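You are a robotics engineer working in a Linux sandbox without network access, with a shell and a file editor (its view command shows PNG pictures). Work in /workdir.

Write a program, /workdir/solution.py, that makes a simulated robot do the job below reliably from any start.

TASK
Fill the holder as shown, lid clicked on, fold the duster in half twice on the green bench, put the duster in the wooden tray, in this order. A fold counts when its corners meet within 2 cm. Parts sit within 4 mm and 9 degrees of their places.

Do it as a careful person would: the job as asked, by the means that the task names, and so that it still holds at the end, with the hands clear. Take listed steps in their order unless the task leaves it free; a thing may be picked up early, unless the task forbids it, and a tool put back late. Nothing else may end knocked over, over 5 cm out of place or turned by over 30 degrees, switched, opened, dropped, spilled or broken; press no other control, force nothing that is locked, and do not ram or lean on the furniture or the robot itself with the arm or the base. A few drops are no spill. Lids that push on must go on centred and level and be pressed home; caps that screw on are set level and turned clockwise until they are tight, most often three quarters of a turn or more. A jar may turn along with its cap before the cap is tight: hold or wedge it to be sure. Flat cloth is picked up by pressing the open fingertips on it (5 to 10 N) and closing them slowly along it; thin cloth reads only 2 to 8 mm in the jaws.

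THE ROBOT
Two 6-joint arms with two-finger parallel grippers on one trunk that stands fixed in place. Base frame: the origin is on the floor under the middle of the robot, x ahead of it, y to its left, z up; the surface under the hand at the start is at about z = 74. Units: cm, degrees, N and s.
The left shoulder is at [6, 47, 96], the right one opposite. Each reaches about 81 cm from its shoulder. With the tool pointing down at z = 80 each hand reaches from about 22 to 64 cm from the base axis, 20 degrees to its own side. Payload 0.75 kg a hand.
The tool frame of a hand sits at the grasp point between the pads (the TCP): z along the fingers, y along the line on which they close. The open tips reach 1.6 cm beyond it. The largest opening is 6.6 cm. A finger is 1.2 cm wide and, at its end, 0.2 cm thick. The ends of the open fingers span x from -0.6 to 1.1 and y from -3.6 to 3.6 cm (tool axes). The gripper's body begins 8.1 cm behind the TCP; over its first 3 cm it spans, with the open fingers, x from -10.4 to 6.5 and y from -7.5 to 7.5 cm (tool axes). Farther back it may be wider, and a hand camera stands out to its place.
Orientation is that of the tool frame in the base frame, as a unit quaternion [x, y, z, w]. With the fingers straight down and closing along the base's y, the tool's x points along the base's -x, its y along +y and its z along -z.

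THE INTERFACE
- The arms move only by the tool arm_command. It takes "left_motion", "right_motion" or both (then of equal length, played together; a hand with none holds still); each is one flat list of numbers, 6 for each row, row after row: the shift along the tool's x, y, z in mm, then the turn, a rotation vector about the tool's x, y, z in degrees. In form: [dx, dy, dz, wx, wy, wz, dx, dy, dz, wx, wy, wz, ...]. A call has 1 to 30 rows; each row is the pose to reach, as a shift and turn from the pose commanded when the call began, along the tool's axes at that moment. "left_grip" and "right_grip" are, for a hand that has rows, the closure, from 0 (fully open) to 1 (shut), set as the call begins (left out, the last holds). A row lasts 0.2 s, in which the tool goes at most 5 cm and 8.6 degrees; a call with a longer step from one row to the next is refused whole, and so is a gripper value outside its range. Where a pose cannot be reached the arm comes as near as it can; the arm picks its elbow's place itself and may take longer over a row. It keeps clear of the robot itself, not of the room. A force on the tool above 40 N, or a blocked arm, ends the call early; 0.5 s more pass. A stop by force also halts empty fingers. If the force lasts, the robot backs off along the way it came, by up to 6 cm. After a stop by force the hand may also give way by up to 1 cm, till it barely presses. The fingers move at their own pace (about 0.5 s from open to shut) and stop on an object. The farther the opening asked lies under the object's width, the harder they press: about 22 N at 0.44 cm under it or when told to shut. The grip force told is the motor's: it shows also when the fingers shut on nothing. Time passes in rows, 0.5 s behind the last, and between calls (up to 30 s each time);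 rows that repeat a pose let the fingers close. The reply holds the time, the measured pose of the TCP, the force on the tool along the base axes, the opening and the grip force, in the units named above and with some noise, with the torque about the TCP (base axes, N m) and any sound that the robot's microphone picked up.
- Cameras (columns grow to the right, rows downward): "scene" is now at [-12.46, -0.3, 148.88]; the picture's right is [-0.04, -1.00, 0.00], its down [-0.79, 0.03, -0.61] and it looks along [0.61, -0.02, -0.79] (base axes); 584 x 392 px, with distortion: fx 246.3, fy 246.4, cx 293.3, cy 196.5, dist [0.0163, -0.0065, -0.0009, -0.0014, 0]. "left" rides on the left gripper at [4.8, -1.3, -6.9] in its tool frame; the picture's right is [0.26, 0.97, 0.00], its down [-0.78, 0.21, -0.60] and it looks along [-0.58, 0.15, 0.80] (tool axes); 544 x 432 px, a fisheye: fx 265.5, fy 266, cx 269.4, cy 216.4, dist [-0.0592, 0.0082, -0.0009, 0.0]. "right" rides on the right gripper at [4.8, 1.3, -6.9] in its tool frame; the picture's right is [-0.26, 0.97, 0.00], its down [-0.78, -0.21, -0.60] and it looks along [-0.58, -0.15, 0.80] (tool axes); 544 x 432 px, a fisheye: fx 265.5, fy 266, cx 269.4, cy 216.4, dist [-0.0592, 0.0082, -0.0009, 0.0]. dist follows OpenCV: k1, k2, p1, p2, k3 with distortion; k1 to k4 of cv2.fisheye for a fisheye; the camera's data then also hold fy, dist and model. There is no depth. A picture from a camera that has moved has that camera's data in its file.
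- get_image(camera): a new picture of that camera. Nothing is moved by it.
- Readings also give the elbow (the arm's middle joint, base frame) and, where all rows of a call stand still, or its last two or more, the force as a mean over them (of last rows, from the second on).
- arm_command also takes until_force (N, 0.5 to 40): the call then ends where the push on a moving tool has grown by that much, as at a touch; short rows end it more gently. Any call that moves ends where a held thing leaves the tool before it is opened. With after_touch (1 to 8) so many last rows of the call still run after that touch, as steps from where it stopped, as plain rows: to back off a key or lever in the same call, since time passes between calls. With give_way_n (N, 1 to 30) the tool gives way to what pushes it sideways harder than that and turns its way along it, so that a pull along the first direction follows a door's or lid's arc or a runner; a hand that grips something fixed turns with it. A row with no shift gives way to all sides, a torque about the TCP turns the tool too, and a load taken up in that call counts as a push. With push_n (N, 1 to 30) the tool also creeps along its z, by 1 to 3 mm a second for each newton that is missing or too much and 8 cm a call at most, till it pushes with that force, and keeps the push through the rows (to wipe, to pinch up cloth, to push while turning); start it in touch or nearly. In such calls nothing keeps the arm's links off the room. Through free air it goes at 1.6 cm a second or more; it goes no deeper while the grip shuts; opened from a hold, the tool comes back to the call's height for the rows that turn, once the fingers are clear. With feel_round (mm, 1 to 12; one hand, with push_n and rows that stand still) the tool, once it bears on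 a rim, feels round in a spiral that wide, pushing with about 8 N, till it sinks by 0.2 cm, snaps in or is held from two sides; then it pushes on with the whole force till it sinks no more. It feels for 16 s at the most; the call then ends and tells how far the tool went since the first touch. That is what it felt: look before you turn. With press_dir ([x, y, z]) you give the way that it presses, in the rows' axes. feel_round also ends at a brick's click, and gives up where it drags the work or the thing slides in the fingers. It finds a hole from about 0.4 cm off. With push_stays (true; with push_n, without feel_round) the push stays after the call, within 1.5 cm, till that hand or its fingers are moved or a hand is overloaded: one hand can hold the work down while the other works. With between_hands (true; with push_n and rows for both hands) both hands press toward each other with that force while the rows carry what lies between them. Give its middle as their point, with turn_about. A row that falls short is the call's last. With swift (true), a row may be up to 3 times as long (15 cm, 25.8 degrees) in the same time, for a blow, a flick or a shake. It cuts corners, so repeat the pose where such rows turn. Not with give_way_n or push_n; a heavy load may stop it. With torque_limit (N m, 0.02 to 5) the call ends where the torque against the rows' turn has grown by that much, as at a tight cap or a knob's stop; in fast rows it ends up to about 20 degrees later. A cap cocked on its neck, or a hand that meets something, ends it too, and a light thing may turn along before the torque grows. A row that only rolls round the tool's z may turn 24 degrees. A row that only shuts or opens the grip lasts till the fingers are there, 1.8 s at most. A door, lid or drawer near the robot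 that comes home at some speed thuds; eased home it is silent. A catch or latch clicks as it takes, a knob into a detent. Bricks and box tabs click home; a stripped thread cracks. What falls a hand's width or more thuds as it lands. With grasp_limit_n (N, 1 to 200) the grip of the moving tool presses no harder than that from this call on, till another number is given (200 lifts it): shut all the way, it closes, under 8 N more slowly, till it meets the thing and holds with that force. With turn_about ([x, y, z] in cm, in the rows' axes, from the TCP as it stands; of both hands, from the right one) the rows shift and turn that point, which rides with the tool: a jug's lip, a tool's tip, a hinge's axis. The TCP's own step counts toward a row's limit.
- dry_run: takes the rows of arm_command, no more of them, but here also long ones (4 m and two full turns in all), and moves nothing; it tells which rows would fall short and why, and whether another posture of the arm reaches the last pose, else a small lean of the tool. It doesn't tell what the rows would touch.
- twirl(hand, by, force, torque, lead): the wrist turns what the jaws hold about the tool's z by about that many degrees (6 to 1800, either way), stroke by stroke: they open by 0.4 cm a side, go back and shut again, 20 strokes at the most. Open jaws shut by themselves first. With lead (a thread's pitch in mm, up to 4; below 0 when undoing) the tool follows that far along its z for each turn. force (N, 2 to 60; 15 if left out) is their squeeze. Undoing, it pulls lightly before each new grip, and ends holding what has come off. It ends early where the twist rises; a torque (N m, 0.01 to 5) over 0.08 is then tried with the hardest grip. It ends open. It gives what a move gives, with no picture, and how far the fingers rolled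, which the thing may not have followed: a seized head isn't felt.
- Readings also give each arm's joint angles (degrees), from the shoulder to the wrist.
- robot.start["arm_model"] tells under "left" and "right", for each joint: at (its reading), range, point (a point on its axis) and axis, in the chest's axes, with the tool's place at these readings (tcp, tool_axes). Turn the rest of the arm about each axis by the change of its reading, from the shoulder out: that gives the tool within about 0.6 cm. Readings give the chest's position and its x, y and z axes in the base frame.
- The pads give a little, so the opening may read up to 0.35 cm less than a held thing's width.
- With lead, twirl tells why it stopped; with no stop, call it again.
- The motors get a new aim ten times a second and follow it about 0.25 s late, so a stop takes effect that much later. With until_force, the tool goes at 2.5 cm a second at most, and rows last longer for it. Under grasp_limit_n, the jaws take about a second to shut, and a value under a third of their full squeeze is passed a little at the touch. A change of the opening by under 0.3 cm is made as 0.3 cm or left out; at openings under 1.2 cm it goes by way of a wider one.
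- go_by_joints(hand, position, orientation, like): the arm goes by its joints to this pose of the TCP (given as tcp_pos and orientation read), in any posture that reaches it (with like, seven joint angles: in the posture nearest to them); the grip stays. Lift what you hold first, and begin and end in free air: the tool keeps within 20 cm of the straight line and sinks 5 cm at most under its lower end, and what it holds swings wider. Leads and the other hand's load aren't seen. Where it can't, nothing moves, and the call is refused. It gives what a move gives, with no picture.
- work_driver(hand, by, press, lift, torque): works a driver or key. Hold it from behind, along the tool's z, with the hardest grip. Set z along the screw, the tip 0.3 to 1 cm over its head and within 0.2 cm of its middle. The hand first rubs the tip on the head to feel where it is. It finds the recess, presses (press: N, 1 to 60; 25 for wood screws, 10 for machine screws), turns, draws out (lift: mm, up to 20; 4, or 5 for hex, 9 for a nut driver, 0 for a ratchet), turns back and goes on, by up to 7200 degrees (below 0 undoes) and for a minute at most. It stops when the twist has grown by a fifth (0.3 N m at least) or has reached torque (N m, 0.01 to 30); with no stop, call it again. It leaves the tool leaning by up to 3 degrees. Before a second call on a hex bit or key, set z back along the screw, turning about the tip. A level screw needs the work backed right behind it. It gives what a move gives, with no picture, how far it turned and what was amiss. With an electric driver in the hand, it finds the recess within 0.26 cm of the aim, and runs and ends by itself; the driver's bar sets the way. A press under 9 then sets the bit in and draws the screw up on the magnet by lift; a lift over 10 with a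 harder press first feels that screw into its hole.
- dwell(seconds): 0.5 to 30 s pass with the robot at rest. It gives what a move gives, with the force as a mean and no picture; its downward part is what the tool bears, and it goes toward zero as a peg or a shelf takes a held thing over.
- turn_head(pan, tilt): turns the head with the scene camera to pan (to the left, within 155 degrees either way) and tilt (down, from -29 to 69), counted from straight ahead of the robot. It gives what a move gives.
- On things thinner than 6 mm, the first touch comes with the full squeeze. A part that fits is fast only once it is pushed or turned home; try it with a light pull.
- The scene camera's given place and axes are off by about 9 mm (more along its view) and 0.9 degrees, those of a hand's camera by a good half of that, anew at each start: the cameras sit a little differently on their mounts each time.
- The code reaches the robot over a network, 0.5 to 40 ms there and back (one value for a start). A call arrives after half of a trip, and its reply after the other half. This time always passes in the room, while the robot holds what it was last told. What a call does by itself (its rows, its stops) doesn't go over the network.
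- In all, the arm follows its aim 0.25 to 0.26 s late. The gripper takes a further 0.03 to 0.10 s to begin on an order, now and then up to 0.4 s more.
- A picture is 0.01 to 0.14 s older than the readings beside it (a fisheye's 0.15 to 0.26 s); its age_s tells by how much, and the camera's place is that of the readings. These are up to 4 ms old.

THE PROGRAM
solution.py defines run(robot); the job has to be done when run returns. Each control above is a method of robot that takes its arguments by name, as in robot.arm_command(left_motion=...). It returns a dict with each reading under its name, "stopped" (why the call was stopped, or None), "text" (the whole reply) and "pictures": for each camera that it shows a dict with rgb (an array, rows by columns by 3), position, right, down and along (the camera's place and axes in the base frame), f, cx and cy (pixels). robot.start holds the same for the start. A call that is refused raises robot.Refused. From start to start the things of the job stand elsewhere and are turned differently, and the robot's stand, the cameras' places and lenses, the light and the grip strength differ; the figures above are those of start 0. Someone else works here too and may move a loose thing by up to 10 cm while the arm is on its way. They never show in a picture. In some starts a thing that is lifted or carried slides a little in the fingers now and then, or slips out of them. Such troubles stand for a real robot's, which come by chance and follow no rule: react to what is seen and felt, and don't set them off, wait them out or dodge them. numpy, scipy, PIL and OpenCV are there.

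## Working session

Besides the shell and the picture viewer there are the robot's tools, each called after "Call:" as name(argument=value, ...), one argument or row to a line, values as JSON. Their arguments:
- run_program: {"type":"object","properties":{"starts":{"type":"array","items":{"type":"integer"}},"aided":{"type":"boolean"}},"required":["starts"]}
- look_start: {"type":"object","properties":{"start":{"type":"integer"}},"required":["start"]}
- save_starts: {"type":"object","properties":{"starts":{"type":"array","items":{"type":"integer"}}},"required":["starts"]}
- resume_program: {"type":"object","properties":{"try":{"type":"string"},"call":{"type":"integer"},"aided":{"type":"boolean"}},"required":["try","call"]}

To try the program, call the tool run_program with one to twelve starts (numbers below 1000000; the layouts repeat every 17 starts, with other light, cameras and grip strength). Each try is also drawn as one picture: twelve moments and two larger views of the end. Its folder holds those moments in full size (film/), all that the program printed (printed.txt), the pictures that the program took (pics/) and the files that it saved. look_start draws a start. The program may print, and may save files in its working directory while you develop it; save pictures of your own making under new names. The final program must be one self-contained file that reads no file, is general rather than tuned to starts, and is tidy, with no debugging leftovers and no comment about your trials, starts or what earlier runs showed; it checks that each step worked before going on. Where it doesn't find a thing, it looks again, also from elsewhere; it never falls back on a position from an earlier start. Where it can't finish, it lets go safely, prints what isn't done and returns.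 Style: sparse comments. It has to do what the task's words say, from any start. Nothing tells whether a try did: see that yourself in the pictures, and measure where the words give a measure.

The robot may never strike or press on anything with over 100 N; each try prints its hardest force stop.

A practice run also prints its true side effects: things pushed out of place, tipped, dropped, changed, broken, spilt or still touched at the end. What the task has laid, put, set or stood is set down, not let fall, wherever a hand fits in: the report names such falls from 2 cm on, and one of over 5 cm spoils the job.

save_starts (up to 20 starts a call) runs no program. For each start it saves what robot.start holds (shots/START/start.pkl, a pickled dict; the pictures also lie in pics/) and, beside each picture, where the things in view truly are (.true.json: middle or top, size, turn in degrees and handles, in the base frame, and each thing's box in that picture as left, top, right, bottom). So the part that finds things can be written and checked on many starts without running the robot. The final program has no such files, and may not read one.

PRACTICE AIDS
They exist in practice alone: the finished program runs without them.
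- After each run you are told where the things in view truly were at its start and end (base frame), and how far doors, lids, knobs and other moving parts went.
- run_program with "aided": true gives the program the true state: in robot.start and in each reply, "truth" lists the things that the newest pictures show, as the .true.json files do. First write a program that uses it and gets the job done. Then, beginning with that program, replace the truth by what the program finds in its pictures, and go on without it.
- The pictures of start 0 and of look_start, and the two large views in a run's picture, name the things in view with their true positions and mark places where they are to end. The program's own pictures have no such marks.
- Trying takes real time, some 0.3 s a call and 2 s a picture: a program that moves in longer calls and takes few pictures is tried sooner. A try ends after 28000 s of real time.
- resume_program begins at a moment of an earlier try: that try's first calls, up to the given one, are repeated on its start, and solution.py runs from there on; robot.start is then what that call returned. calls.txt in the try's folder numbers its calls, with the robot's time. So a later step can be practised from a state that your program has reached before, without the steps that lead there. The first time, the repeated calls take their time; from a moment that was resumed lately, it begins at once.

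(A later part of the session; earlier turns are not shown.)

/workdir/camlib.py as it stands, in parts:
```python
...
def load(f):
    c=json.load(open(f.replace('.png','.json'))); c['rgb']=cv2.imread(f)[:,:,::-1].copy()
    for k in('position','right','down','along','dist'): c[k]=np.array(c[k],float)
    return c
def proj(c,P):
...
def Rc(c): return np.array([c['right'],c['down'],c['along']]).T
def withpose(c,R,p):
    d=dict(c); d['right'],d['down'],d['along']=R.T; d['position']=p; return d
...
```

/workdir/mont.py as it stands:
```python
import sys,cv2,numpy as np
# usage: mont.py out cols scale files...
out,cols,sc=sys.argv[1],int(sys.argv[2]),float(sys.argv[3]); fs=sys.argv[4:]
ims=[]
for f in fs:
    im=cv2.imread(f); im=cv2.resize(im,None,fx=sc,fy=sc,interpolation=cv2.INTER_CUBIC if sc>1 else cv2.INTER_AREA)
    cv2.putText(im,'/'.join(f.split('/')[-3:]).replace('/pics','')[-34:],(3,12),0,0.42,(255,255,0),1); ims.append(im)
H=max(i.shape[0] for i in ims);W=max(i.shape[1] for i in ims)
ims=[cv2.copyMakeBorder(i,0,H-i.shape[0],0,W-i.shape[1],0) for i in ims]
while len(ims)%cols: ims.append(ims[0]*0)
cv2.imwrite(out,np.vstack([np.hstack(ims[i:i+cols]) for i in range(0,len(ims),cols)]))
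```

View /workdir/pics/a.png

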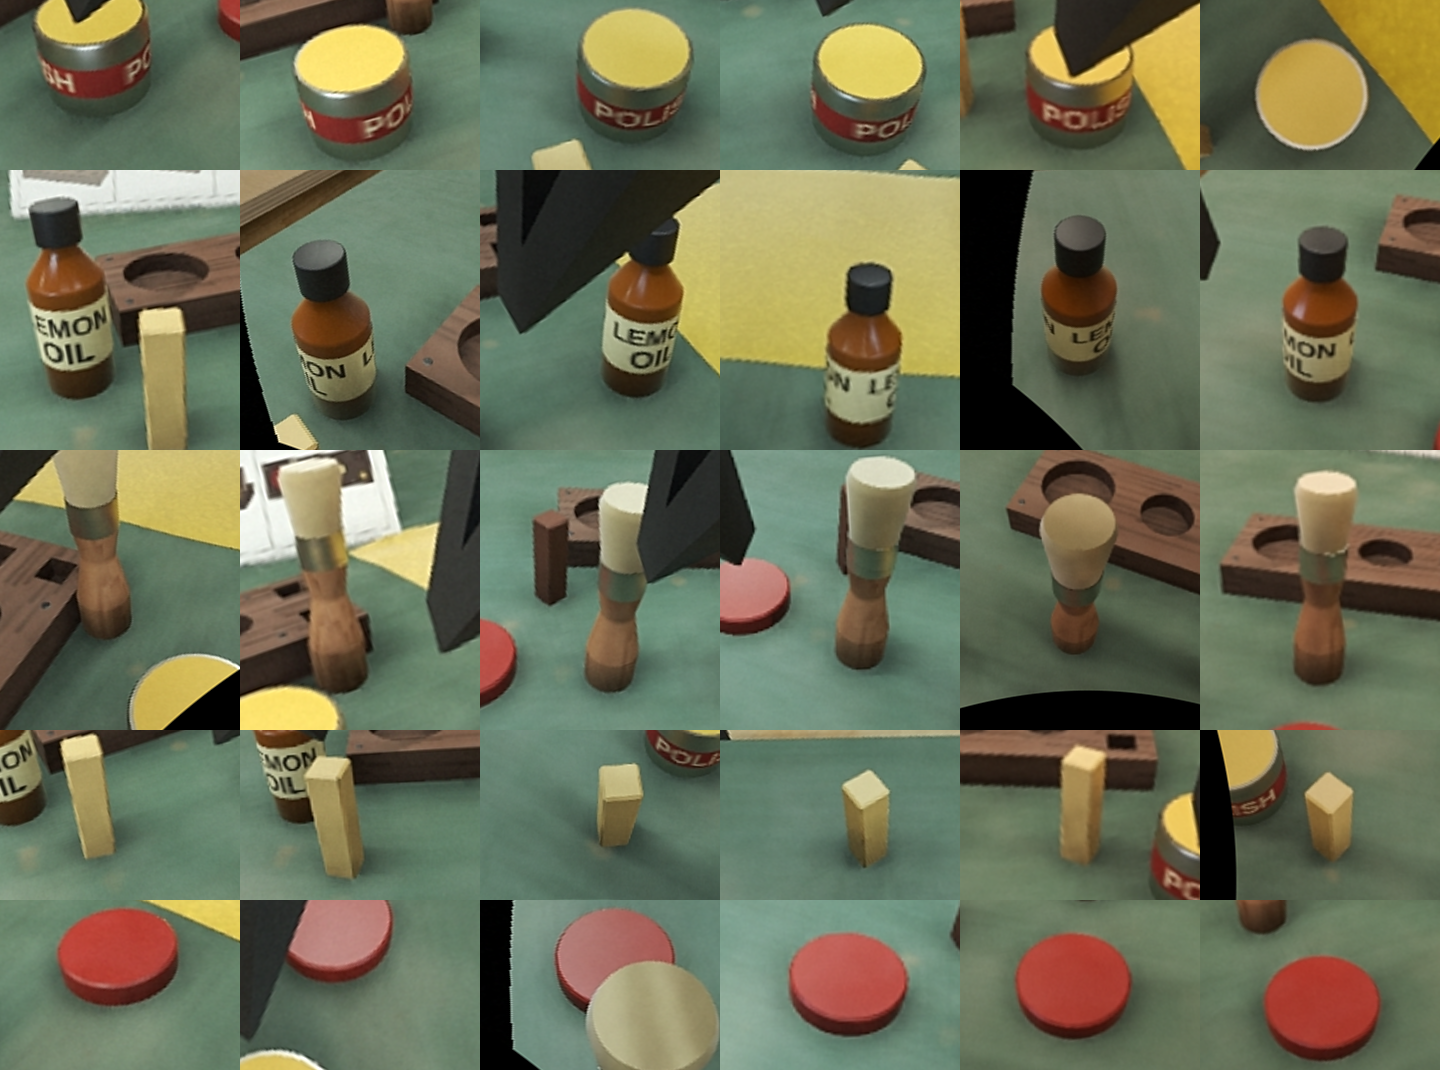

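```bash
cd /workdir; cat > anchor.py <<'E'
import sys,pickle
from camlib import *
from scipy.spatial.transform import Rotation as Rot
from scipy.optimize import least_squares
np.set_printoptions(precision=2,suppress=True,linewidth=200)
d=sys.argv[1]; B=pickle.load(open(d+'/ba.pkl','rb')); L=pickle.load(open(d+'/log.pkl','rb'))
T={t['name']:t for t in L['start']['truth']}
X,R,P,C=B['X'],B['R'],B['P'],B['C']
cams=[withpose(c,r,p) for c,r,p in zip(C,R,P)]
ims=[cv2.GaussianBlur(cv2.cvtColor(c['rgb'],cv2.COLOR_RGB2LAB).astype(np.float32)*[.6,1.5,1.5],(0,0),.6).astype(np.float32) for c in C]
def circ(c,r,n=40):
    a=np.arange(n)*2*np.pi/n;return np.array(c)+r*np.c_[np.cos(a),np.sin(a),0*a],np.c_[-np.sin(a),np.cos(a),0*a]
def seg(a,b,n):
    a,b=np.array(a,float),np.array(b,float);return a+(np.arange(n)[:,None]+.5)/n*(b-a),np.tile((b-a)/np.linalg.norm(b-a),(n,1))
def rect(x,y,a,b,z,na,nb):
    k=[[x-a,y-b,z],[x+a,y-b,z],[x+a,y+b,z],[x-a,y+b,z]];return [seg(k[i],k[(i+1)%4],[na,nb][i%2]) for i in range(4)]
h0={'0':(54.2,34.2,2.5),'9':(54.2,31.0,-2.8),'14':(54.6,31.4,-1.0)}[d.split('start')[1]]
x0=np.r_[np.zeros(7),h0,  2.6,3.8,10.45, 7.0,2.5,.8,1.75,-4.1,1.35,-8.5,1.95,.82, 2.4,2.85,76.4]
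def model(x):
    hx,hy,ha,H,a,b,y1,r1,y2,r2,y3,r3,y4,x4,s4,rt,rl,_=x[7:]
    S=rect(0,0,a,b,H,12,30)+[circ([0,y1,H],r1),circ([0,y2,H],r2,30),circ([0,y3,H],r3,24)]+rect(x4,y4,s4,s4,H,4,4)+rect(-x4,y4,s4,s4,H,4,4)
    Q=Rot.from_euler('z',ha,degrees=True).as_matrix();S=[(p@Q.T+[hx,hy,74],t@Q.T) for p,t in S]
    S+=[circ(np.r_[T['polish tin']['centre'][:2],78.2],rt),circ(np.r_[T['red lid']['centre'][:2],75.1],rl)]
    for n in('pale filler stick','dark filler stick'):
        Q=Rot.from_euler('z',T[n]['yaw'],degrees=True).as_matrix()
        S+=[(p@Q.T+np.r_[T[n]['centre'][:2],74],t@Q.T) for p,t in rect(0,0,.78,.78,6.15,5,5)]
    S+=[circ(np.r_[T['round wax brush']['centre'][:2],85.1],1.3,20),circ(np.r_[T['lemon oil bottle']['centre'][:2],83.3],.97,20)]
    bb=T['green bench']['top'];S+=[seg([bb[0]-40,15,74],[bb[0]-40,bb[1]+64,74],30),seg([bb[0]-40,bb[1]+64,74],[75,bb[1]+64,74],30)]
    p=np.vstack([s[0] for s in S]);t=np.vstack([s[1] for s in S]);Q=Rot.from_rotvec(x[:3],degrees=True).as_matrix();o=np.array([45,30,76])
    return (p-o)@Q.T*(1+x[6]/100)+o+x[3:6],t@Q.T
def search(c,im,p,t,L):
    u=proj(c,p);tt=proj(c,p+t*.02)-u;tt/=np.linalg.norm(tt,axis=1,keepdims=True);n=np.c_[-tt[:,1],tt[:,0]]
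    s=np.arange(-L-1,L+1.01,.5);pr=0
    for k in(-1.5,0,1.5):
        g=(u[:,None]+n[:,None]*s[:,None]+k*tt[:,None]).astype(np.float32);pr=pr+cv2.remap(im,g[...,0],g[...,1],1)/3
    ok=cv2.remap(B['mask'],g[...,0],g[...,1],0).min(1)>0
    G=np.linalg.norm(pr[:,2:]-pr[:,:-2],axis=2);s=s[1:-1];i=np.clip((G*np.exp(-.5*(s/L/.8)**2)).argmax(1),1,len(s)-2);r=np.arange(len(p))
    a,b,cc=G[r,i-1],G[r,i],G[r,i+1];ok&=(b>=a)&(b>=cc)&(b>4)&(np.linalg.norm(p-c['position'],axis=1)<42)
    return u+n*(s[i]+.25*(a-cc)/(a-2*b+cc-1e-6))[:,None],n,ok
x=x0.copy();x[5]=-.3
for it,Lx in enumerate([14,14,10,10,7,7,5,4,3,3,2,2]):
    p,t=model(x);M=[search(c,im,p,t,Lx) for c,im in zip(cams,ims)]
    def res(x):
        p=model(x)[0];return np.concatenate([((proj(c,p[ok])-q[ok])*n[ok]).sum(1) for c,(q,n,ok) in zip(cams,M)])
    w=np.r_[np.full(10,.01),np.full(len(x)-10,400 if it<4 else 3.)]
    for _ in range(6):
        r=res(x);J=np.array([(res(x+e*1e-3)-r)/1e-3 for e in np.eye(len(x))]).T;W=1/(1+(r/(Lx*.2))**2)
        x=x-np.linalg.solve(J.T@(J*W[:,None])+np.diag(w**2),J.T@(W*r)+w**2*(x-x0))
print(np.median(abs(r)),len(r),x)
Q=Rot.from_rotvec(x[:3],degrees=True).as_matrix();o=np.array([45,30,76])
p,t=model(x);out=[]
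for k in(1,14,19):
    im=cv2.resize(C[k]['rgb'],None,fx=2,fy=2,interpolation=2)
    for u in proj(cams[k],p)*2+.5: cv2.circle(im,(int(u[0]*16),int(u[1]*16)),12,(0,255,255),-1,16,4)
    out.append(im[:520,220:860])
cv2.imwrite(d+'/mos.png',np.hstack(out)[:,:,::-1])
f=lambda P:(P-o-x[3:6])@Q/(1+x[6]/100)+o
P=f(P);X=f(X);R=Q.T@R
J=[L['log'][i] for c,i,p in L['pics'] if c=='left']
pickle.dump(dict(C=C,R=R,P=P,X=X,T=T,mask=B['mask'],J=J,holder=x[7:10]),open(d+'/ba2.pkl','wb'))
for c,r,p,j in list(zip(C,R,P,J))[::3]:
    Q=r@Rc(c).T;t=np.array(j[3]['left_tcp_pos'])
    print(j[1].round(),np.array(j[3]['left_joint angles'])[[0,1,3,4,5,6]].round(),'rot',Rot.from_matrix(Q).as_rotvec(degrees=True),'tcp',p+Q@(t-c['position'])-t)
E
for s in 0 9 14; do python3 -W ignore anchor.py runs/004_start$s; done; python3 mont.py pics/a.png 1 0.9 runs/004_start{0,9,14}/mos.png
```

```text
0.16449953088131627 4329 [-3.31 -0.03  3.56 -0.12 -1.16  0.79  1.6  54.91 35.68  0.01  2.27  3.97 10.73  7.76  2.74  2.47  2.32 -3.87  1.91 -9.22  1.76  0.26  2.5   2.79 76.4 ]
[ 42.  30. 100.] [ 21.  20.  76.   7. 102.  22.] rot [ 4.37  0.04 -6.15] tcp [ 0.15  0.47 -0.98]
[50. 20. 98.] [ 29.  42.  41.   5. 106.  30.] rot [ 4.86 -0.63 -5.09] tcp [ 0.18  0.3  -1.18]
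[42. 40. 92.] [ 10.   8. 108.   0.  64.  10.] rot [ 5.27  0.98 -7.68] tcp [ 0.35  0.4  -0.87]
[34. 20. 92.] [ 43.  10. 104.  -0.  66.  43.] rot [ 4.9  -1.45 -7.52] tcp [ 0.8   0.46 -0.89]
[48. 40. 90.] [ 9. 20. 96.  0. 65.  9.] rot [ 5.24  1.25 -7.62] tcp [ 0.26  0.3  -0.83]
[55. 22. 90.] [26. 44. 53.  0. 84. 26.] rot [ 5.65 -0.55 -6.08] tcp [ 0.26  0.24 -1.11]
[56. 30. 90.] [18. 40. 62.  0. 80. 58.] rot [ 5.52  0.59 -6.52] tcp [ 0.13  0.25 -1.08]
[44. 30. 90.] [ 23.  18.  98.   0.  65. 108.] rot [ 4.82  0.47 -7.55] tcp [ 0.18  0.3  -0.99]
[55. 30. 90.] [ 19.  36.  67.   0.  77. -66.] rot [ 5.15 -0.22 -6.66] tcp [ 0.32  0.   -1.02]
[55. 22. 90.] [ 22.  65.  13.   6. 120.  10.] rot [ 4.3   0.14 -4.29] tcp [-0.54  0.52 -1.12]
[34. 38. 89.] [ -5.  -7. 147.  48.  16. -62.] rot [ 4.9   0.77 -8.76] tcp [ 0.18 -1.26 -0.88]
0.12977644754371503 6175 [ 3.73 -0.45 -2.38 -0.46  0.61 -0.18  0.78 54.99 30.97 -0.04  2.39  3.99 10.29  7.6   2.72  0.81  1.92 -4.59  1.52 -9.39  2.1   0.91  2.49  2.75 76.4 ]
[ 41.  35. 100.] [ 17.  15.  84.   6. 100.  17.] rot [-5.76  1.05  2.96] tcp [ 0.19 -0.01 -0.22]
[49. 25. 98.] [26. 33. 58.  4. 98. 26.] rot [-5.37  2.03  2.14] tcp [ 0.27  0.42 -0.14]
[41. 45. 92.] [  4.   5. 112.   0.  63.   4.] rot [-5.59 -0.17  4.87] tcp [ 0.45 -0.02 -0.46]
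[33. 25. 92.] [ 39.   3. 114.  -0.  63.  39.] rot [-4.07  2.66  4.89] tcp [ 0.13  0.27 -0.42]
[47. 45. 90.] [  3.  17. 100.   0.  64.   3.] rot [-5.69 -0.12  4.78] tcp [ 0.47  0.22 -0.4 ]
[54. 27. 90.] [23. 36. 66.  0. 77. 23.] rot [-5.42  1.69  3.49] tcp [ 0.39  0.47 -0.26]
[55. 35. 90.] [14. 34. 71.  0. 75. 54.] rot [-5.16  1.04  3.75] tcp [ 0.17  0.58 -0.3 ]
[43. 35. 90.] [ 18.  13. 106.   0.  62. 103.] rot [-4.57  2.03  4.82] tcp [-0.24  0.52 -0.28]
[54. 35. 90.] [ 15.  31.  76.   0.  73. -70.] rot [-6.6   1.77  3.83] tcp [ 0.24 -0.24 -0.25]
[54. 27. 90.] [ 18.  64.  18.   9. 122.  22.] rot [-5.54  1.43  1.04] tcp [ 0.2   0.72 -0.06]
[33. 43. 89.] [  9. -20. 150.  -7.  26.  14.] rot [-4.74  0.11  5.89] tcp [ 0.59  0.75 -0.43]
0.10979932553695203 6217 [ 1.85  0.2  -0.9  -0.21  0.6  -0.06  0.58 54.96 30.95 -0.04  2.36  3.98 11.46  7.57  2.7   0.79  1.91 -4.6   1.5  -9.38  2.1   0.9   2.51  2.83 76.4 ]
[ 40.  31. 100.] [ 22.  16.  83.   8. 100.  22.] rot [-2.79 -0.56  0.64] tcp [ 0.23 -0.22 -0.29]
[48. 21. 98.] [ 30.  35.  54.   5. 100.  30.] rot [-2.63 -0.12  0.29] tcp [ 0.16 -0.14 -0.18]
[40. 41. 92.] [ 10.   4. 113.   0.  63.  10.] rot [-2.03 -1.27  1.62] tcp [ 0.43 -0.2  -0.08]
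[32. 21. 92.] [ 45.   7. 109.   0.  64.  45.] rot [-2.15  0.57  1.56] tcp [ 0.1  -0.32 -0.07]
[46. 41. 90.] [  9.  16. 102.   0.  64.   8.] rot [-2.1  -1.32  1.63] tcp [ 0.42 -0.08 -0.15]
[53. 23. 90.] [27. 38. 64.  0. 79. 27.] rot [-2.47 -0.32  0.94] tcp [ 0.22 -0.13 -0.12]
[54. 31. 90.] [18. 34. 72.  0. 75. 58.] rot [-2.51 -0.27  1.08] tcp [ 0.12  0.17 -0.11]
[42. 31. 90.] [ 24.  14. 104.   0.  63. 108.] rot [-2.74  0.59  1.65] tcp [-0.16  0.05 -0.03]
[53. 31. 90.] [ 19.  31.  76.   0.  73. -66.] rot [-3.55 -1.17  1.15] tcp [ 0.09 -0.58 -0.09]
[53. 23. 90.] [ 22.  65.  17.  10. 122.  25.] rot [-4.05 -3.61 -0.29] tcp [ 0.9  -0.21  1.17]
[32. 39. 89.] [ 18. -21. 150. -16.  28.  31.] rot [-1.88 -0.89  2.23] tcp [ 0.25 -0.02  0.19]
```

View /workdir/pics/a.png

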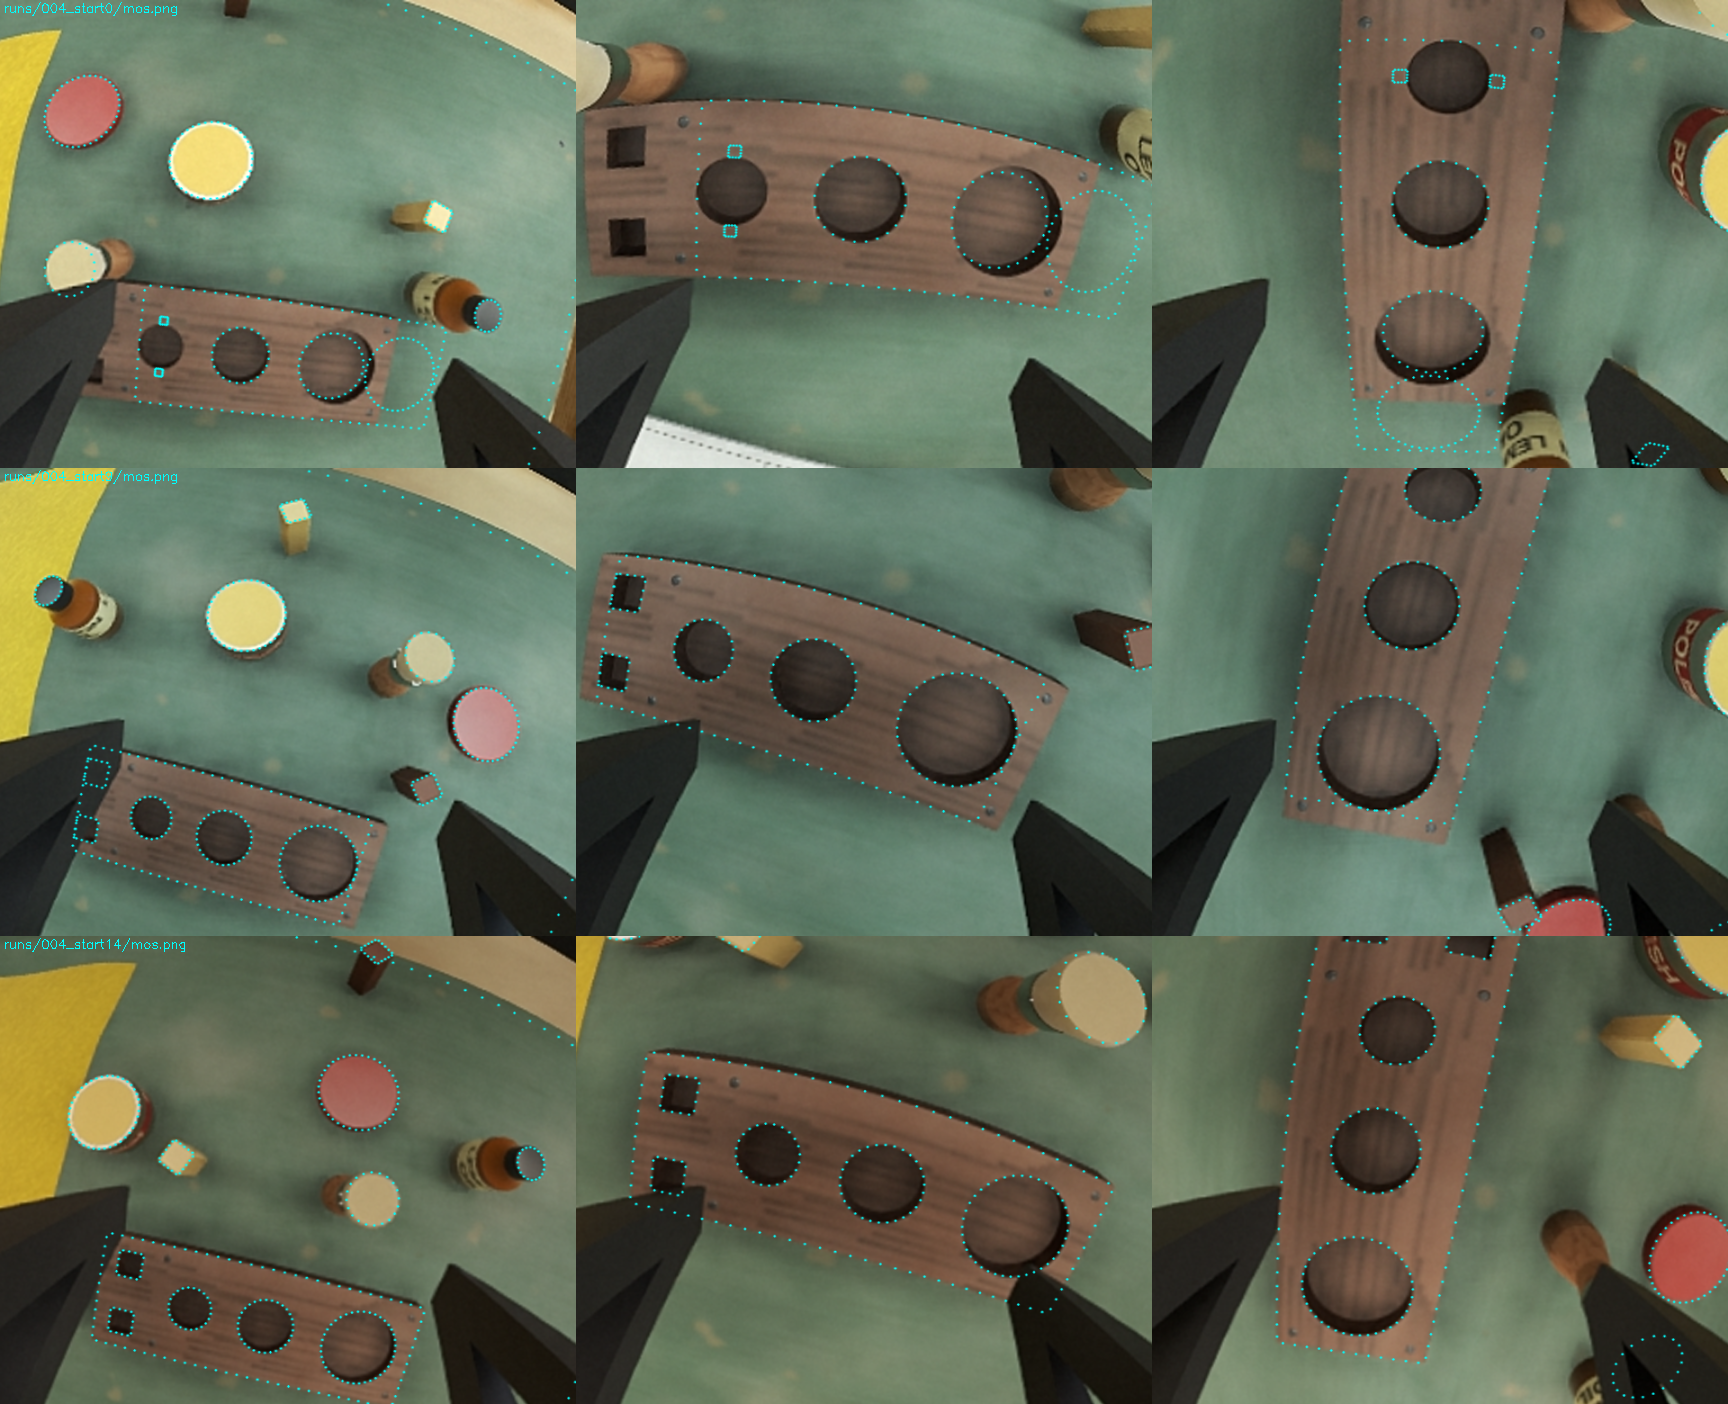

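```bash
cd /workdir; python3 - <<'E'
s=open('anchor.py').read()
s=s.replace("h0={'0':(54.2,34.2,2.5),'9':(54.2,31.0,-2.8),'14':(54.6,31.4,-1.0)}[d.split('start')[1]]","h0=(55,31,0)")
s=s.replace("2.6,3.8,10.45, 7.0,2.5,.8,1.75,-4.1,1.35,-8.5,1.95,.82, 2.4,2.85","2.4,4,11.5, 7.6,2.7,.8,1.9,-4.6,1.5,-9.4,2.1,.9, 2.5,2.8")
s=s.replace("x=x0.copy();x[5]=-.3","x=x0.copy();x[:7]={'0':[-3.31,-0.03,3.56,-0.12,-1.16,0.79,1.6],'9':[3.73,-0.45,-2.38,-0.46,0.61,-0.18,0.78],'14':[1.85,0.2,-0.9,-0.21,0.6,-0.06,0.58]}[d.split('start')[1]]")
s=s.replace("[14,14,10,10,7,7,5,4,3,3,2,2]","[6,6,5,4,3,3,2,2]").replace("[::3]:","[:0]:")
open('anchor.py','w').write(s)
E
for s in 0 9 14; do python3 -W ignore anchor.py runs/004_start$s; done
cat > kin.py <<'E'
import numpy as np
from scipy.spatial.transform import Rotation as Rot
IDX=[0,1,3,4,5,6]
class Kin:
    def __init__(s,m,chest=(0,0,96)):
        s.at=np.array(m['at'])[IDX];s.pt=np.array(m['point'])[IDX]+chest;s.ax=np.array(m['axis'])[IDX];s.ax/=np.linalg.norm(s.ax,axis=1,keepdims=True)
        s.tcp=np.array(m['tcp'])+chest;s.R=Rot.from_matrix(np.array(m['tool_axes']).T).as_matrix()
    def fk(s,q,full=False):
        R=np.eye(3);t=np.zeros(3);A=[];P=[]
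        for a,p,d in zip(s.ax,s.pt,np.asarray(q)-s.at):
            A.append(R@a);P.append(R@p+t);Q=Rot.from_rotvec(a*d,degrees=True).as_matrix();t=t+R@(p-Q@p);R=R@Q
        return (R@s.tcp+t,R@s.R)+((np.array(A),np.array(P)) if full else ())
    def ik(s,p,R,q):
        q=np.array(q,float)
        for _ in range(30):
            p0,R0,A,P=s.fk(q,True);J=np.c_[np.cross(A,p0-P),A].T;e=np.r_[p-p0,Rot.from_matrix(R@R0.T).as_rotvec()]
            dq=np.degrees(np.linalg.solve(J,e));q+=dq*min(1,15/(abs(dq).max()+1e-9))
            if abs(dq).max()<1e-4:break
        return q
E
cat > errfit.py <<'E'
import pickle
from camlib import *
from kin import *
from scipy.optimize import least_squares
np.set_printoptions(precision=2,suppress=True,linewidth=200)
for s in(0,9,14):
    d=f'runs/004_start{s}';B=pickle.load(open(d+'/ba2.pkl','rb'));L=pickle.load(open(d+'/log.pkl','rb'));K=Kin(L['start']['arm_model']['left'])
    Q=np.array([np.array(j[3]['left_joint angles'])[IDX] for j in B['J']])
    print('fk err',np.abs([K.fk(q)[0]-j[3]['left_tcp_pos'] for q,j in zip(Q,B['J'])]).max(0))
    E=[(K.fk(q)[1].T@Rc(c),K.fk(q)[1].T@(c['position']-K.fk(q)[0])) for q,c in zip(Q,B['C'])]
    Re=Rot.from_matrix([e[0] for e in E]).mean().as_matrix();pe=np.mean([e[1] for e in E],0);print(pe,Re.round(4).tolist())
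    sg=np.tanh(np.diff(np.r_[Q[:1],Q],axis=0)/1.)
    def res(x,mode):
        o=[]
        for q,c,R,P,g in zip(Q,B['C'],B['R'],B['P'],sg):
            p0,R0,A,Pt=K.fk(q,True);tau=np.cross(A,Pt[4]*.5+p0*.5-Pt)[:,2]/30;tau[[0,5]]=0
            p,Rt=K.fk(q+x[:6]+(mode>0)*x[12:18]*tau+(mode>1)*x[18:24]*g)
            e=(R0.T@Rc(c),R0.T@(c['position']-p0))
            Rcam=Rt@Rot.from_rotvec(x[6:9],degrees=True).as_matrix()@e[0];pc=p+Rt@(e[1]+x[9:12])
            dR=R@Rcam.T
            o.append(np.r_[Rot.from_matrix(dR).as_rotvec(degrees=True),(P+dR@(p-pc)-p)*5])
        return np.array(o)
    for mode in(0,1,2):
        r=least_squares(lambda x:np.r_[res(x,mode).ravel(),x*.03],np.zeros(24),loss='soft_l1',f_scale=.3);o=res(r.x,mode)
        print(s,mode,'off',r.x[:6],'eye',r.x[6:12],'sag',r.x[12:18],'play',r.x[18:],'\n    med',np.median(abs(o),0)*[1,1,1,2,2,2],'90%',np.percentile(abs(o),90,axis=0)*[1,1,1,2,2,2])
E
python3 errfit.py
```

```text
0.12799169955537587 6312 [-3.37  0.06  3.53 -0.12 -1.16  0.79  1.56 54.92 31.03  0.01  2.28  3.97 11.46  7.57  2.71  0.78  1.91 -4.6   1.51 -9.39  2.09  0.9   2.5   2.79 76.4 ]
0.12156775873426623 6347 [ 3.66 -0.47 -2.37 -0.46  0.6  -0.17  0.65 55.01 30.98 -0.07  2.37  3.99 11.49  7.6   2.72  0.8   1.92 -4.6   1.52 -9.41  2.1   0.91  2.49  2.81 76.4 ]
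0.11072305428052406 6220 [ 1.85  0.21 -0.9  -0.21  0.6  -0.06  0.57 54.96 30.95 -0.04  2.36  3.98 11.46  7.57  2.7   0.79  1.91 -4.6   1.5  -9.38  2.1   0.9   2.51  2.83 76.4 ]
fk err [0.05 0.05 0.08]
[ 4.79 -1.24 -6.92] [[0.2567, -0.7753, -0.5771], [0.9665, 0.2061, 0.153], [0.0003, -0.597, 0.8022]]
0 0 off [ 1.74  1.16 -1.35 -4.91  1.63 -4.81] eye [-0.65  0.25 -1.01 -0.21 -0.11  0.76] sag [0. 0. 0. 0. 0. 0.] play [0. 0. 0. 0. 0. 0.] 
    med [0.06 0.08 0.05 0.68 0.68 0.54] 90% [0.37 0.21 0.24 2.02 1.95 1.28]
0 1 off [ 1.75  2.13 -0.63 -4.93  1.73 -4.73] eye [-0.61  0.02 -0.97 -0.15 -0.07  0.61] sag [0.   0.37 1.06 5.38 0.87 0.  ] play [0. 0. 0. 0. 0. 0.] 
    med [0.09 0.13 0.05 0.54 0.67 0.43] 90% [0.23 0.27 0.18 1.93 1.67 0.99]
0 2 off [ 1.75  2.19 -0.51 -4.93  1.7  -3.92] eye [-0.62  0.02 -0.15 -0.11  0.01  0.59] sag [-0.    0.38  1.21  5.23  1.07 -0.  ] play [-0.06  0.01  0.01 -0.   -0.   -0.06] 
    med [0.08 0.13 0.04 0.65 0.71 0.42] 90% [0.23 0.31 0.12 1.81 1.55 1.02]
fk err [0.06 0.06 0.06]
[ 4.78 -1.29 -6.92] [[0.2538, -0.7766, -0.5766], [0.9672, 0.2041, 0.1508], [0.0006, -0.596, 0.803]]
9 0 off [-2.61 -0.18 -0.12  5.99  0.68  2.79] eye [ 0.11 -0.76  3.26 -0.34  0.5   0.65] sag [0. 0. 0. 0. 0. 0.] play [0. 0. 0. 0. 0. 0.] 
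    med [0.15 0.1  0.03 0.66 0.88 0.33] 90% [0.3  0.24 0.13 1.1  1.57 1.03]
9 1 off [-2.59  0.25 -0.52  5.98  0.65  2.32] eye [ 0.13 -0.84  2.78 -0.33  0.47  0.58] sag [-0.    0.21 -0.42  0.19  0.77  0.  ] play [0. 0. 0. 0. 0. 0.] 
    med [0.14 0.11 0.04 0.51 0.91 0.22] 90% [0.33 0.22 0.13 1.14 1.55 0.88]
9 2 off [-2.59  0.19 -0.29  5.99  0.6   2.1 ] eye [ 0.12 -0.82  2.55 -0.34  0.46  0.57] sag [ 0.    0.17 -0.21 -0.27  0.22 -0.  ] play [-0.02 -0.06 -0.08  0.09  0.03  0.01] 
    med [0.17 0.1  0.05 0.4  0.86 0.25] 90% [0.37 0.26 0.15 1.19 1.64 0.86]
fk err [0.05 0.07 0.06]
[ 4.82 -1.26 -6.92] [[0.2558, -0.7753, -0.5774], [0.9667, 0.2058, 0.1519], [0.001, -0.5971, 0.8022]]
14 0 off [-0.84 -0.39  0.67  2.91 -1.24 -2.37] eye [-0.55 -0.66 -1.78 -0.29 -0.04  0.15] sag [0. 0. 0. 0. 0. 0.] play [0. 0. 0. 0. 0. 0.] 
    med [0.07 0.04 0.03 0.68 0.73 0.65] 90% [0.56 0.49 0.09 2.03 1.61 1.76]
14 1 off [-0.9  -1.03 -2.8   3.05 -1.68 -2.18] eye [-0.76 -0.41 -1.47 -0.37 -0.07  0.19] sag [-0.   -0.15 -4.32 -2.89  2.3   0.  ] play [0. 0. 0. 0. 0. 0.] 
    med [0.1  0.17 0.02 0.47 0.5  0.42] 90% [0.27 0.3  0.1  1.46 1.12 1.82]
14 2 off [-0.9  -1.13 -2.65  3.04 -1.69 -1.1 ] eye [-0.75 -0.4  -0.38 -0.35  0.01  0.2 ] sag [-0.   -0.18 -4.21 -3.1   2.2  -0.  ] play [ 0.05 -0.09 -0.14  0.04 -0.14  0.03] 
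    med [0.1  0.13 0.03 0.39 0.45 0.37] 90% [0.25 0.29 0.09 1.52 1.26 1.68]
```

```bash
cd /workdir; cat > fric.py <<'E'
import pickle,matplotlib
E
python3 -c "import matplotlib" ; python3 -c "import numba" ; python3 -c "import sklearn"; cat > fric.py <<'E'
import pickle
from kin import *
np.set_printoptions(precision=2,suppress=True,linewidth=200)
for s in(0,9,14):
    L=pickle.load(open(f'runs/004_start{s}/log.pkl','rb'));K=Kin(L['start']['arm_model']['left'])
    G=[l for l in L['log'] if l[0]=='left']
    Q=np.array([K.ik(np.array(l[3]['left_tcp_pos']),Rot.from_quat(l[3]['left_orientation']).as_matrix(),np.array(l[3]['left_joint angles'])[IDX]) for l in G])
    Qc=np.array([K.ik(l[1],l[2],q) for l,q in zip(G,Q)])
    dq=np.diff(Q,axis=0);e=(Qc-Q)[1:]
    print(s)
    for nm,sl in(('big',slice(0,28)),('small',slice(38,87))):
      for j in range(6):
        a=e[sl,j][dq[sl,j]>.15];b=e[sl,j][dq[sl,j]<-.15]
        if len(a) and len(b):print(nm,j,'up %.2f+-%.2f  down %.2f+-%.2f'%(np.median(a),a.std(),np.median(b),b.std()),len(a),len(b))
    if s==9:
        for i in range(30,56): print(dq[i],e[i],np.array(G[i+1][3]['left_tcp_pos'])-G[i+1][1],G[i+1][3].get('left_mean force'),G[i+1][3]['left_width'])
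E
python3 fric.py
```

```text
0
big 0 up 0.20+-0.34  down -0.09+-3.24 12 14
big 1 up 0.49+-0.49  down -0.94+-0.96 13 14
big 2 up 0.50+-2.29  down -0.48+-0.56 14 13
big 3 up 0.13+-1.70  down -0.02+-7.66 6 8
big 4 up -0.12+-1.30  down -0.25+-3.97 14 14
big 5 up 0.46+-5.08  down -0.22+-10.34 13 15
small 0 up 7.73+-0.30  down 7.50+-0.32 17 18
small 1 up 4.07+-0.61  down 2.60+-0.43 15 15
small 2 up -7.43+-0.64  down -8.12+-0.67 17 14
small 3 up -3.59+-0.22  down -3.20+-0.17 3 5
small 4 up 9.98+-0.34  down 9.89+-0.28 24 23
small 5 up 22.15+-0.35  down 21.89+-0.45 16 19
9
big 0 up 0.24+-0.71  down -0.20+-0.12 13 13
big 1 up 0.30+-2.81  down -0.78+-0.46 13 13
big 2 up 0.19+-0.51  down -0.51+-5.61 13 13
big 3 up 0.06+-0.65  down 0.00+-0.73 9 8
big 4 up 0.07+-2.67  down 0.09+-0.43 14 14
big 5 up 0.44+-1.28  down -0.25+-0.15 14 14
small 0 up 2.30+-0.10  down 1.77+-0.09 16 17
small 1 up 1.45+-0.16  down 0.13+-0.10 14 14
small 2 up -1.07+-0.19  down -2.04+-0.18 20 14
small 4 up 0.74+-0.17  down 0.57+-0.17 24 23
small 5 up 2.47+-0.11  down 1.68+-0.12 15 18
[ 36.62  14.34 -13.33 -24.47   9.76  54.56] [ 2.62  2.77 -3.29  0.43  1.53  1.89] [-0.12  2.07  0.02] [-0.78, 1.46, -0.01] 6.6
[-27.91   9.45 -29.26  31.51  33.55 -51.45] [ 2.07  1.87 -2.13  0.15  0.7   1.91] [-0.38  1.57  0.14] [-2.08, 0.75, -0.33] 5.3
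[-0.04  0.01 -0.05  0.15  0.12 -0.09] [ 2.11  1.86 -2.07 -0.01  0.58  2.  ] [-0.4   1.55  0.16] [-2.0, 0.39, -0.71] 4.0
[ 0.    0.07 -0.05  0.12 -0.06 -0.04] [ 2.11  1.79 -2.03 -0.12  0.64  2.04] [-0.37  1.5   0.14] [-2.13, 0.38, -0.27] 2.6
[-0.04  0.1  -0.12  0.15  0.1  -0.1 ] [ 2.16  1.69 -1.9  -0.28  0.53  2.14] [-0.35  1.47  0.14] [-1.85, 0.18, -0.36] 1.3
[-0.01  0.05 -0.02 -0.2   0.15  0.06] [ 2.17  1.65 -1.89 -0.08  0.38  2.08] [-0.37  1.55  0.12] [-2.07, 0.42, -0.6] 0.0
[-0.06  0.03 -0.1   0.16 -0.22 -0.12] [ 2.23  1.61 -1.78 -0.24  0.6   2.2 ] [-0.25  1.5   0.15] [-1.46, 0.2, -0.1] 6.6
[-2.35 11.68 -6.26 -0.03 -5.16 -2.36] [ 1.92  1.75 -2.18 -0.21  0.59  1.9 ] [-0.47  1.5   0.23] None 6.6
[-0.28 -1.52  2.57 -0.06 -0.8  -0.38] [ 1.88  0.39 -1.13 -0.15  0.65  1.95] [-0.04  1.32 -0.26] [2.34, -0.92, -0.37] 6.6
[-0.05  1.03 -1.74  0.12  0.22 -0.1 ] [ 2.46  1.84 -2.4  -0.27  0.98  2.58] [-0.37  1.84  0.18] None 6.6
[ 0.01  0.7  -1.75 -0.    1.05  0.02] [ 2.46  1.61 -2.29 -0.27  1.1   2.57] [-0.27  1.84  0.07] [-2.52, 1.21, -0.08] 6.6
[ 0.37 -0.    0.75 -0.1  -1.08  0.41] [ 2.4   1.37 -1.21 -0.17  0.59  2.48] [0.13 1.71 0.41] None 6.6
[ 0.05  1.35 -1.17 -0.08  0.43  0.09] [ 1.91  1.42 -1.89 -0.09  0.61  1.94] [-0.32  1.51  0.14] [-2.46, 0.47, -0.39] 6.6
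[-0.02 -0.15  0.62  0.04  0.12 -0.04] [ 2.41  0.04 -0.77 -0.13  0.29  2.47] [ 0.14  1.72 -0.33] None 6.6
[-1.35 -1.54  0.18  0.08  1.23 -1.27] [ 1.95  0.06 -0.75 -0.21  0.39  1.92] [ 0.06  1.35 -0.32] [3.16, -0.83, -0.48] 6.6
[ 2.31 -0.04  1.06 -0.07 -1.72  2.1 ] [ 2.35  0.99 -0.93 -0.14  0.32  2.53] [0.17 1.65 0.27] None 6.6
[-0.66 -0.01  0.01 -0.05  0.25 -0.41] [ 1.81  1.01 -1.53 -0.09  0.65  1.73] [-0.18  1.36  0.  ] [-0.88, -0.05, -0.42] 6.6
[-0.03  1.8  -2.22 -0.    0.42 -0.03] [ 2.12  1.47 -2.08 -0.09  0.75  2.05] [-0.32  1.68  0.09] None 6.6
[-1.58  1.33 -3.51  0.03  2.3  -1.47] [ 1.91  1.4  -2.15 -0.12  0.77  1.73] [-0.41  1.55  0.02] [-2.67, 0.26, -0.09] 6.6
[ 1.9  -1.34  4.35  0.02 -2.54  1.54] [ 2.34  0.16 -1.21 -0.13  0.6   2.51] [ 0.02  1.71 -0.45] None 6.6
[ 0.86  0.01  0.05 -0.08 -0.75  0.89] [ 2.32  1.56 -1.89 -0.05  0.57  2.46] [-0.18  1.81  0.25] [-1.01, 0.37, 0.36] 6.6
[-0.61  0.01  0.01  0.05  0.56 -0.4 ] [ 1.76  0.32 -1.36 -0.1   0.71  1.69] [-0.13  1.33 -0.41] None 6.6
[-0.42 -0.05  0.05 -0.02 -0.47 -0.42] [ 1.71  0.78 -1.05 -0.09  0.4   1.64] [-0.03  1.27  0.08] [0.27, -0.3, 0.26] 6.6
[-0.36  0.   -0.05 -0.01  0.88 -0.36] [ 1.74  0.31 -1.55 -0.07  0.55  1.66] [-0.31  1.37 -0.51] None 6.6
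[-0.34 -1.    2.53  0.06 -1.77 -0.48] [ 1.86 -0.02 -0.77 -0.13  0.34  1.92] [ 0.02  1.32 -0.37] [2.52, -1.04, -0.73] 6.6
[ 0.39  0.11 -2.89 -0.01  2.3   0.4 ] [ 2.43  1.49 -2.02 -0.12  0.55  2.48] [-0.29  1.88  0.13] None 6.6
14
big 0 up 0.23+-0.98  down -0.22+-0.10 13 13
big 1 up 0.02+-0.28  down -0.90+-0.63 13 13
big 2 up 0.54+-0.65  down -0.00+-0.38 14 13
big 3 up -0.24+-0.29  down -0.32+-0.69 6 7
big 4 up -0.34+-0.28  down -0.29+-0.45 13 15
big 5 up 0.52+-1.12  down -0.28+-0.12 14 14
small 0 up 3.18+-0.08  down 2.60+-0.09 15 15
small 1 up 1.96+-0.12  down 0.74+-0.10 16 17
small 2 up -1.95+-0.13  down -2.87+-0.11 20 15
small 4 up 1.04+-0.09  down 0.80+-0.08 25 23
small 5 up 3.56+-0.08  down 2.88+-0.12 16 17Traceback (most recent call last):
  File "<string>", line 1, in <module>
    import matplotlib
ModuleNotFoundError: No module named 'matplotlib'
Traceback (most recent call last):
  File "<string>", line 1, in <module>
    import numba
ModuleNotFoundError: No module named 'numba'
Traceback (most recent call last):
  File "<string>", line 1, in <module>
    import sklearn
ModuleNotFoundError: No module named 'sklearn'
```

```bash
cd /workdir; python3 - <<'E'
import pickle,cv2,numpy as np
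L=pickle.load(open('runs/004_start9/log.pkl','rb'))
o=[]
for k in (37,33,35,36):
    c,i,p=L['pics'][k]; im=(255*(p['rgb']/255.)**.55).astype(np.uint8); im=cv2.resize(im[110:432],None,fx=1.7,fy=1.7,interpolation=2)
    cv2.putText(im,str(L['log'][i][3]['left_width']),(5,20),0,.7,(0,255,255),2);o.append(im)
cv2.imwrite('pics/a.png',np.vstack([np.hstack(o[:2]),np.hstack(o[2:])])[:,:,::-1])
E
```

```text
(no output)
```

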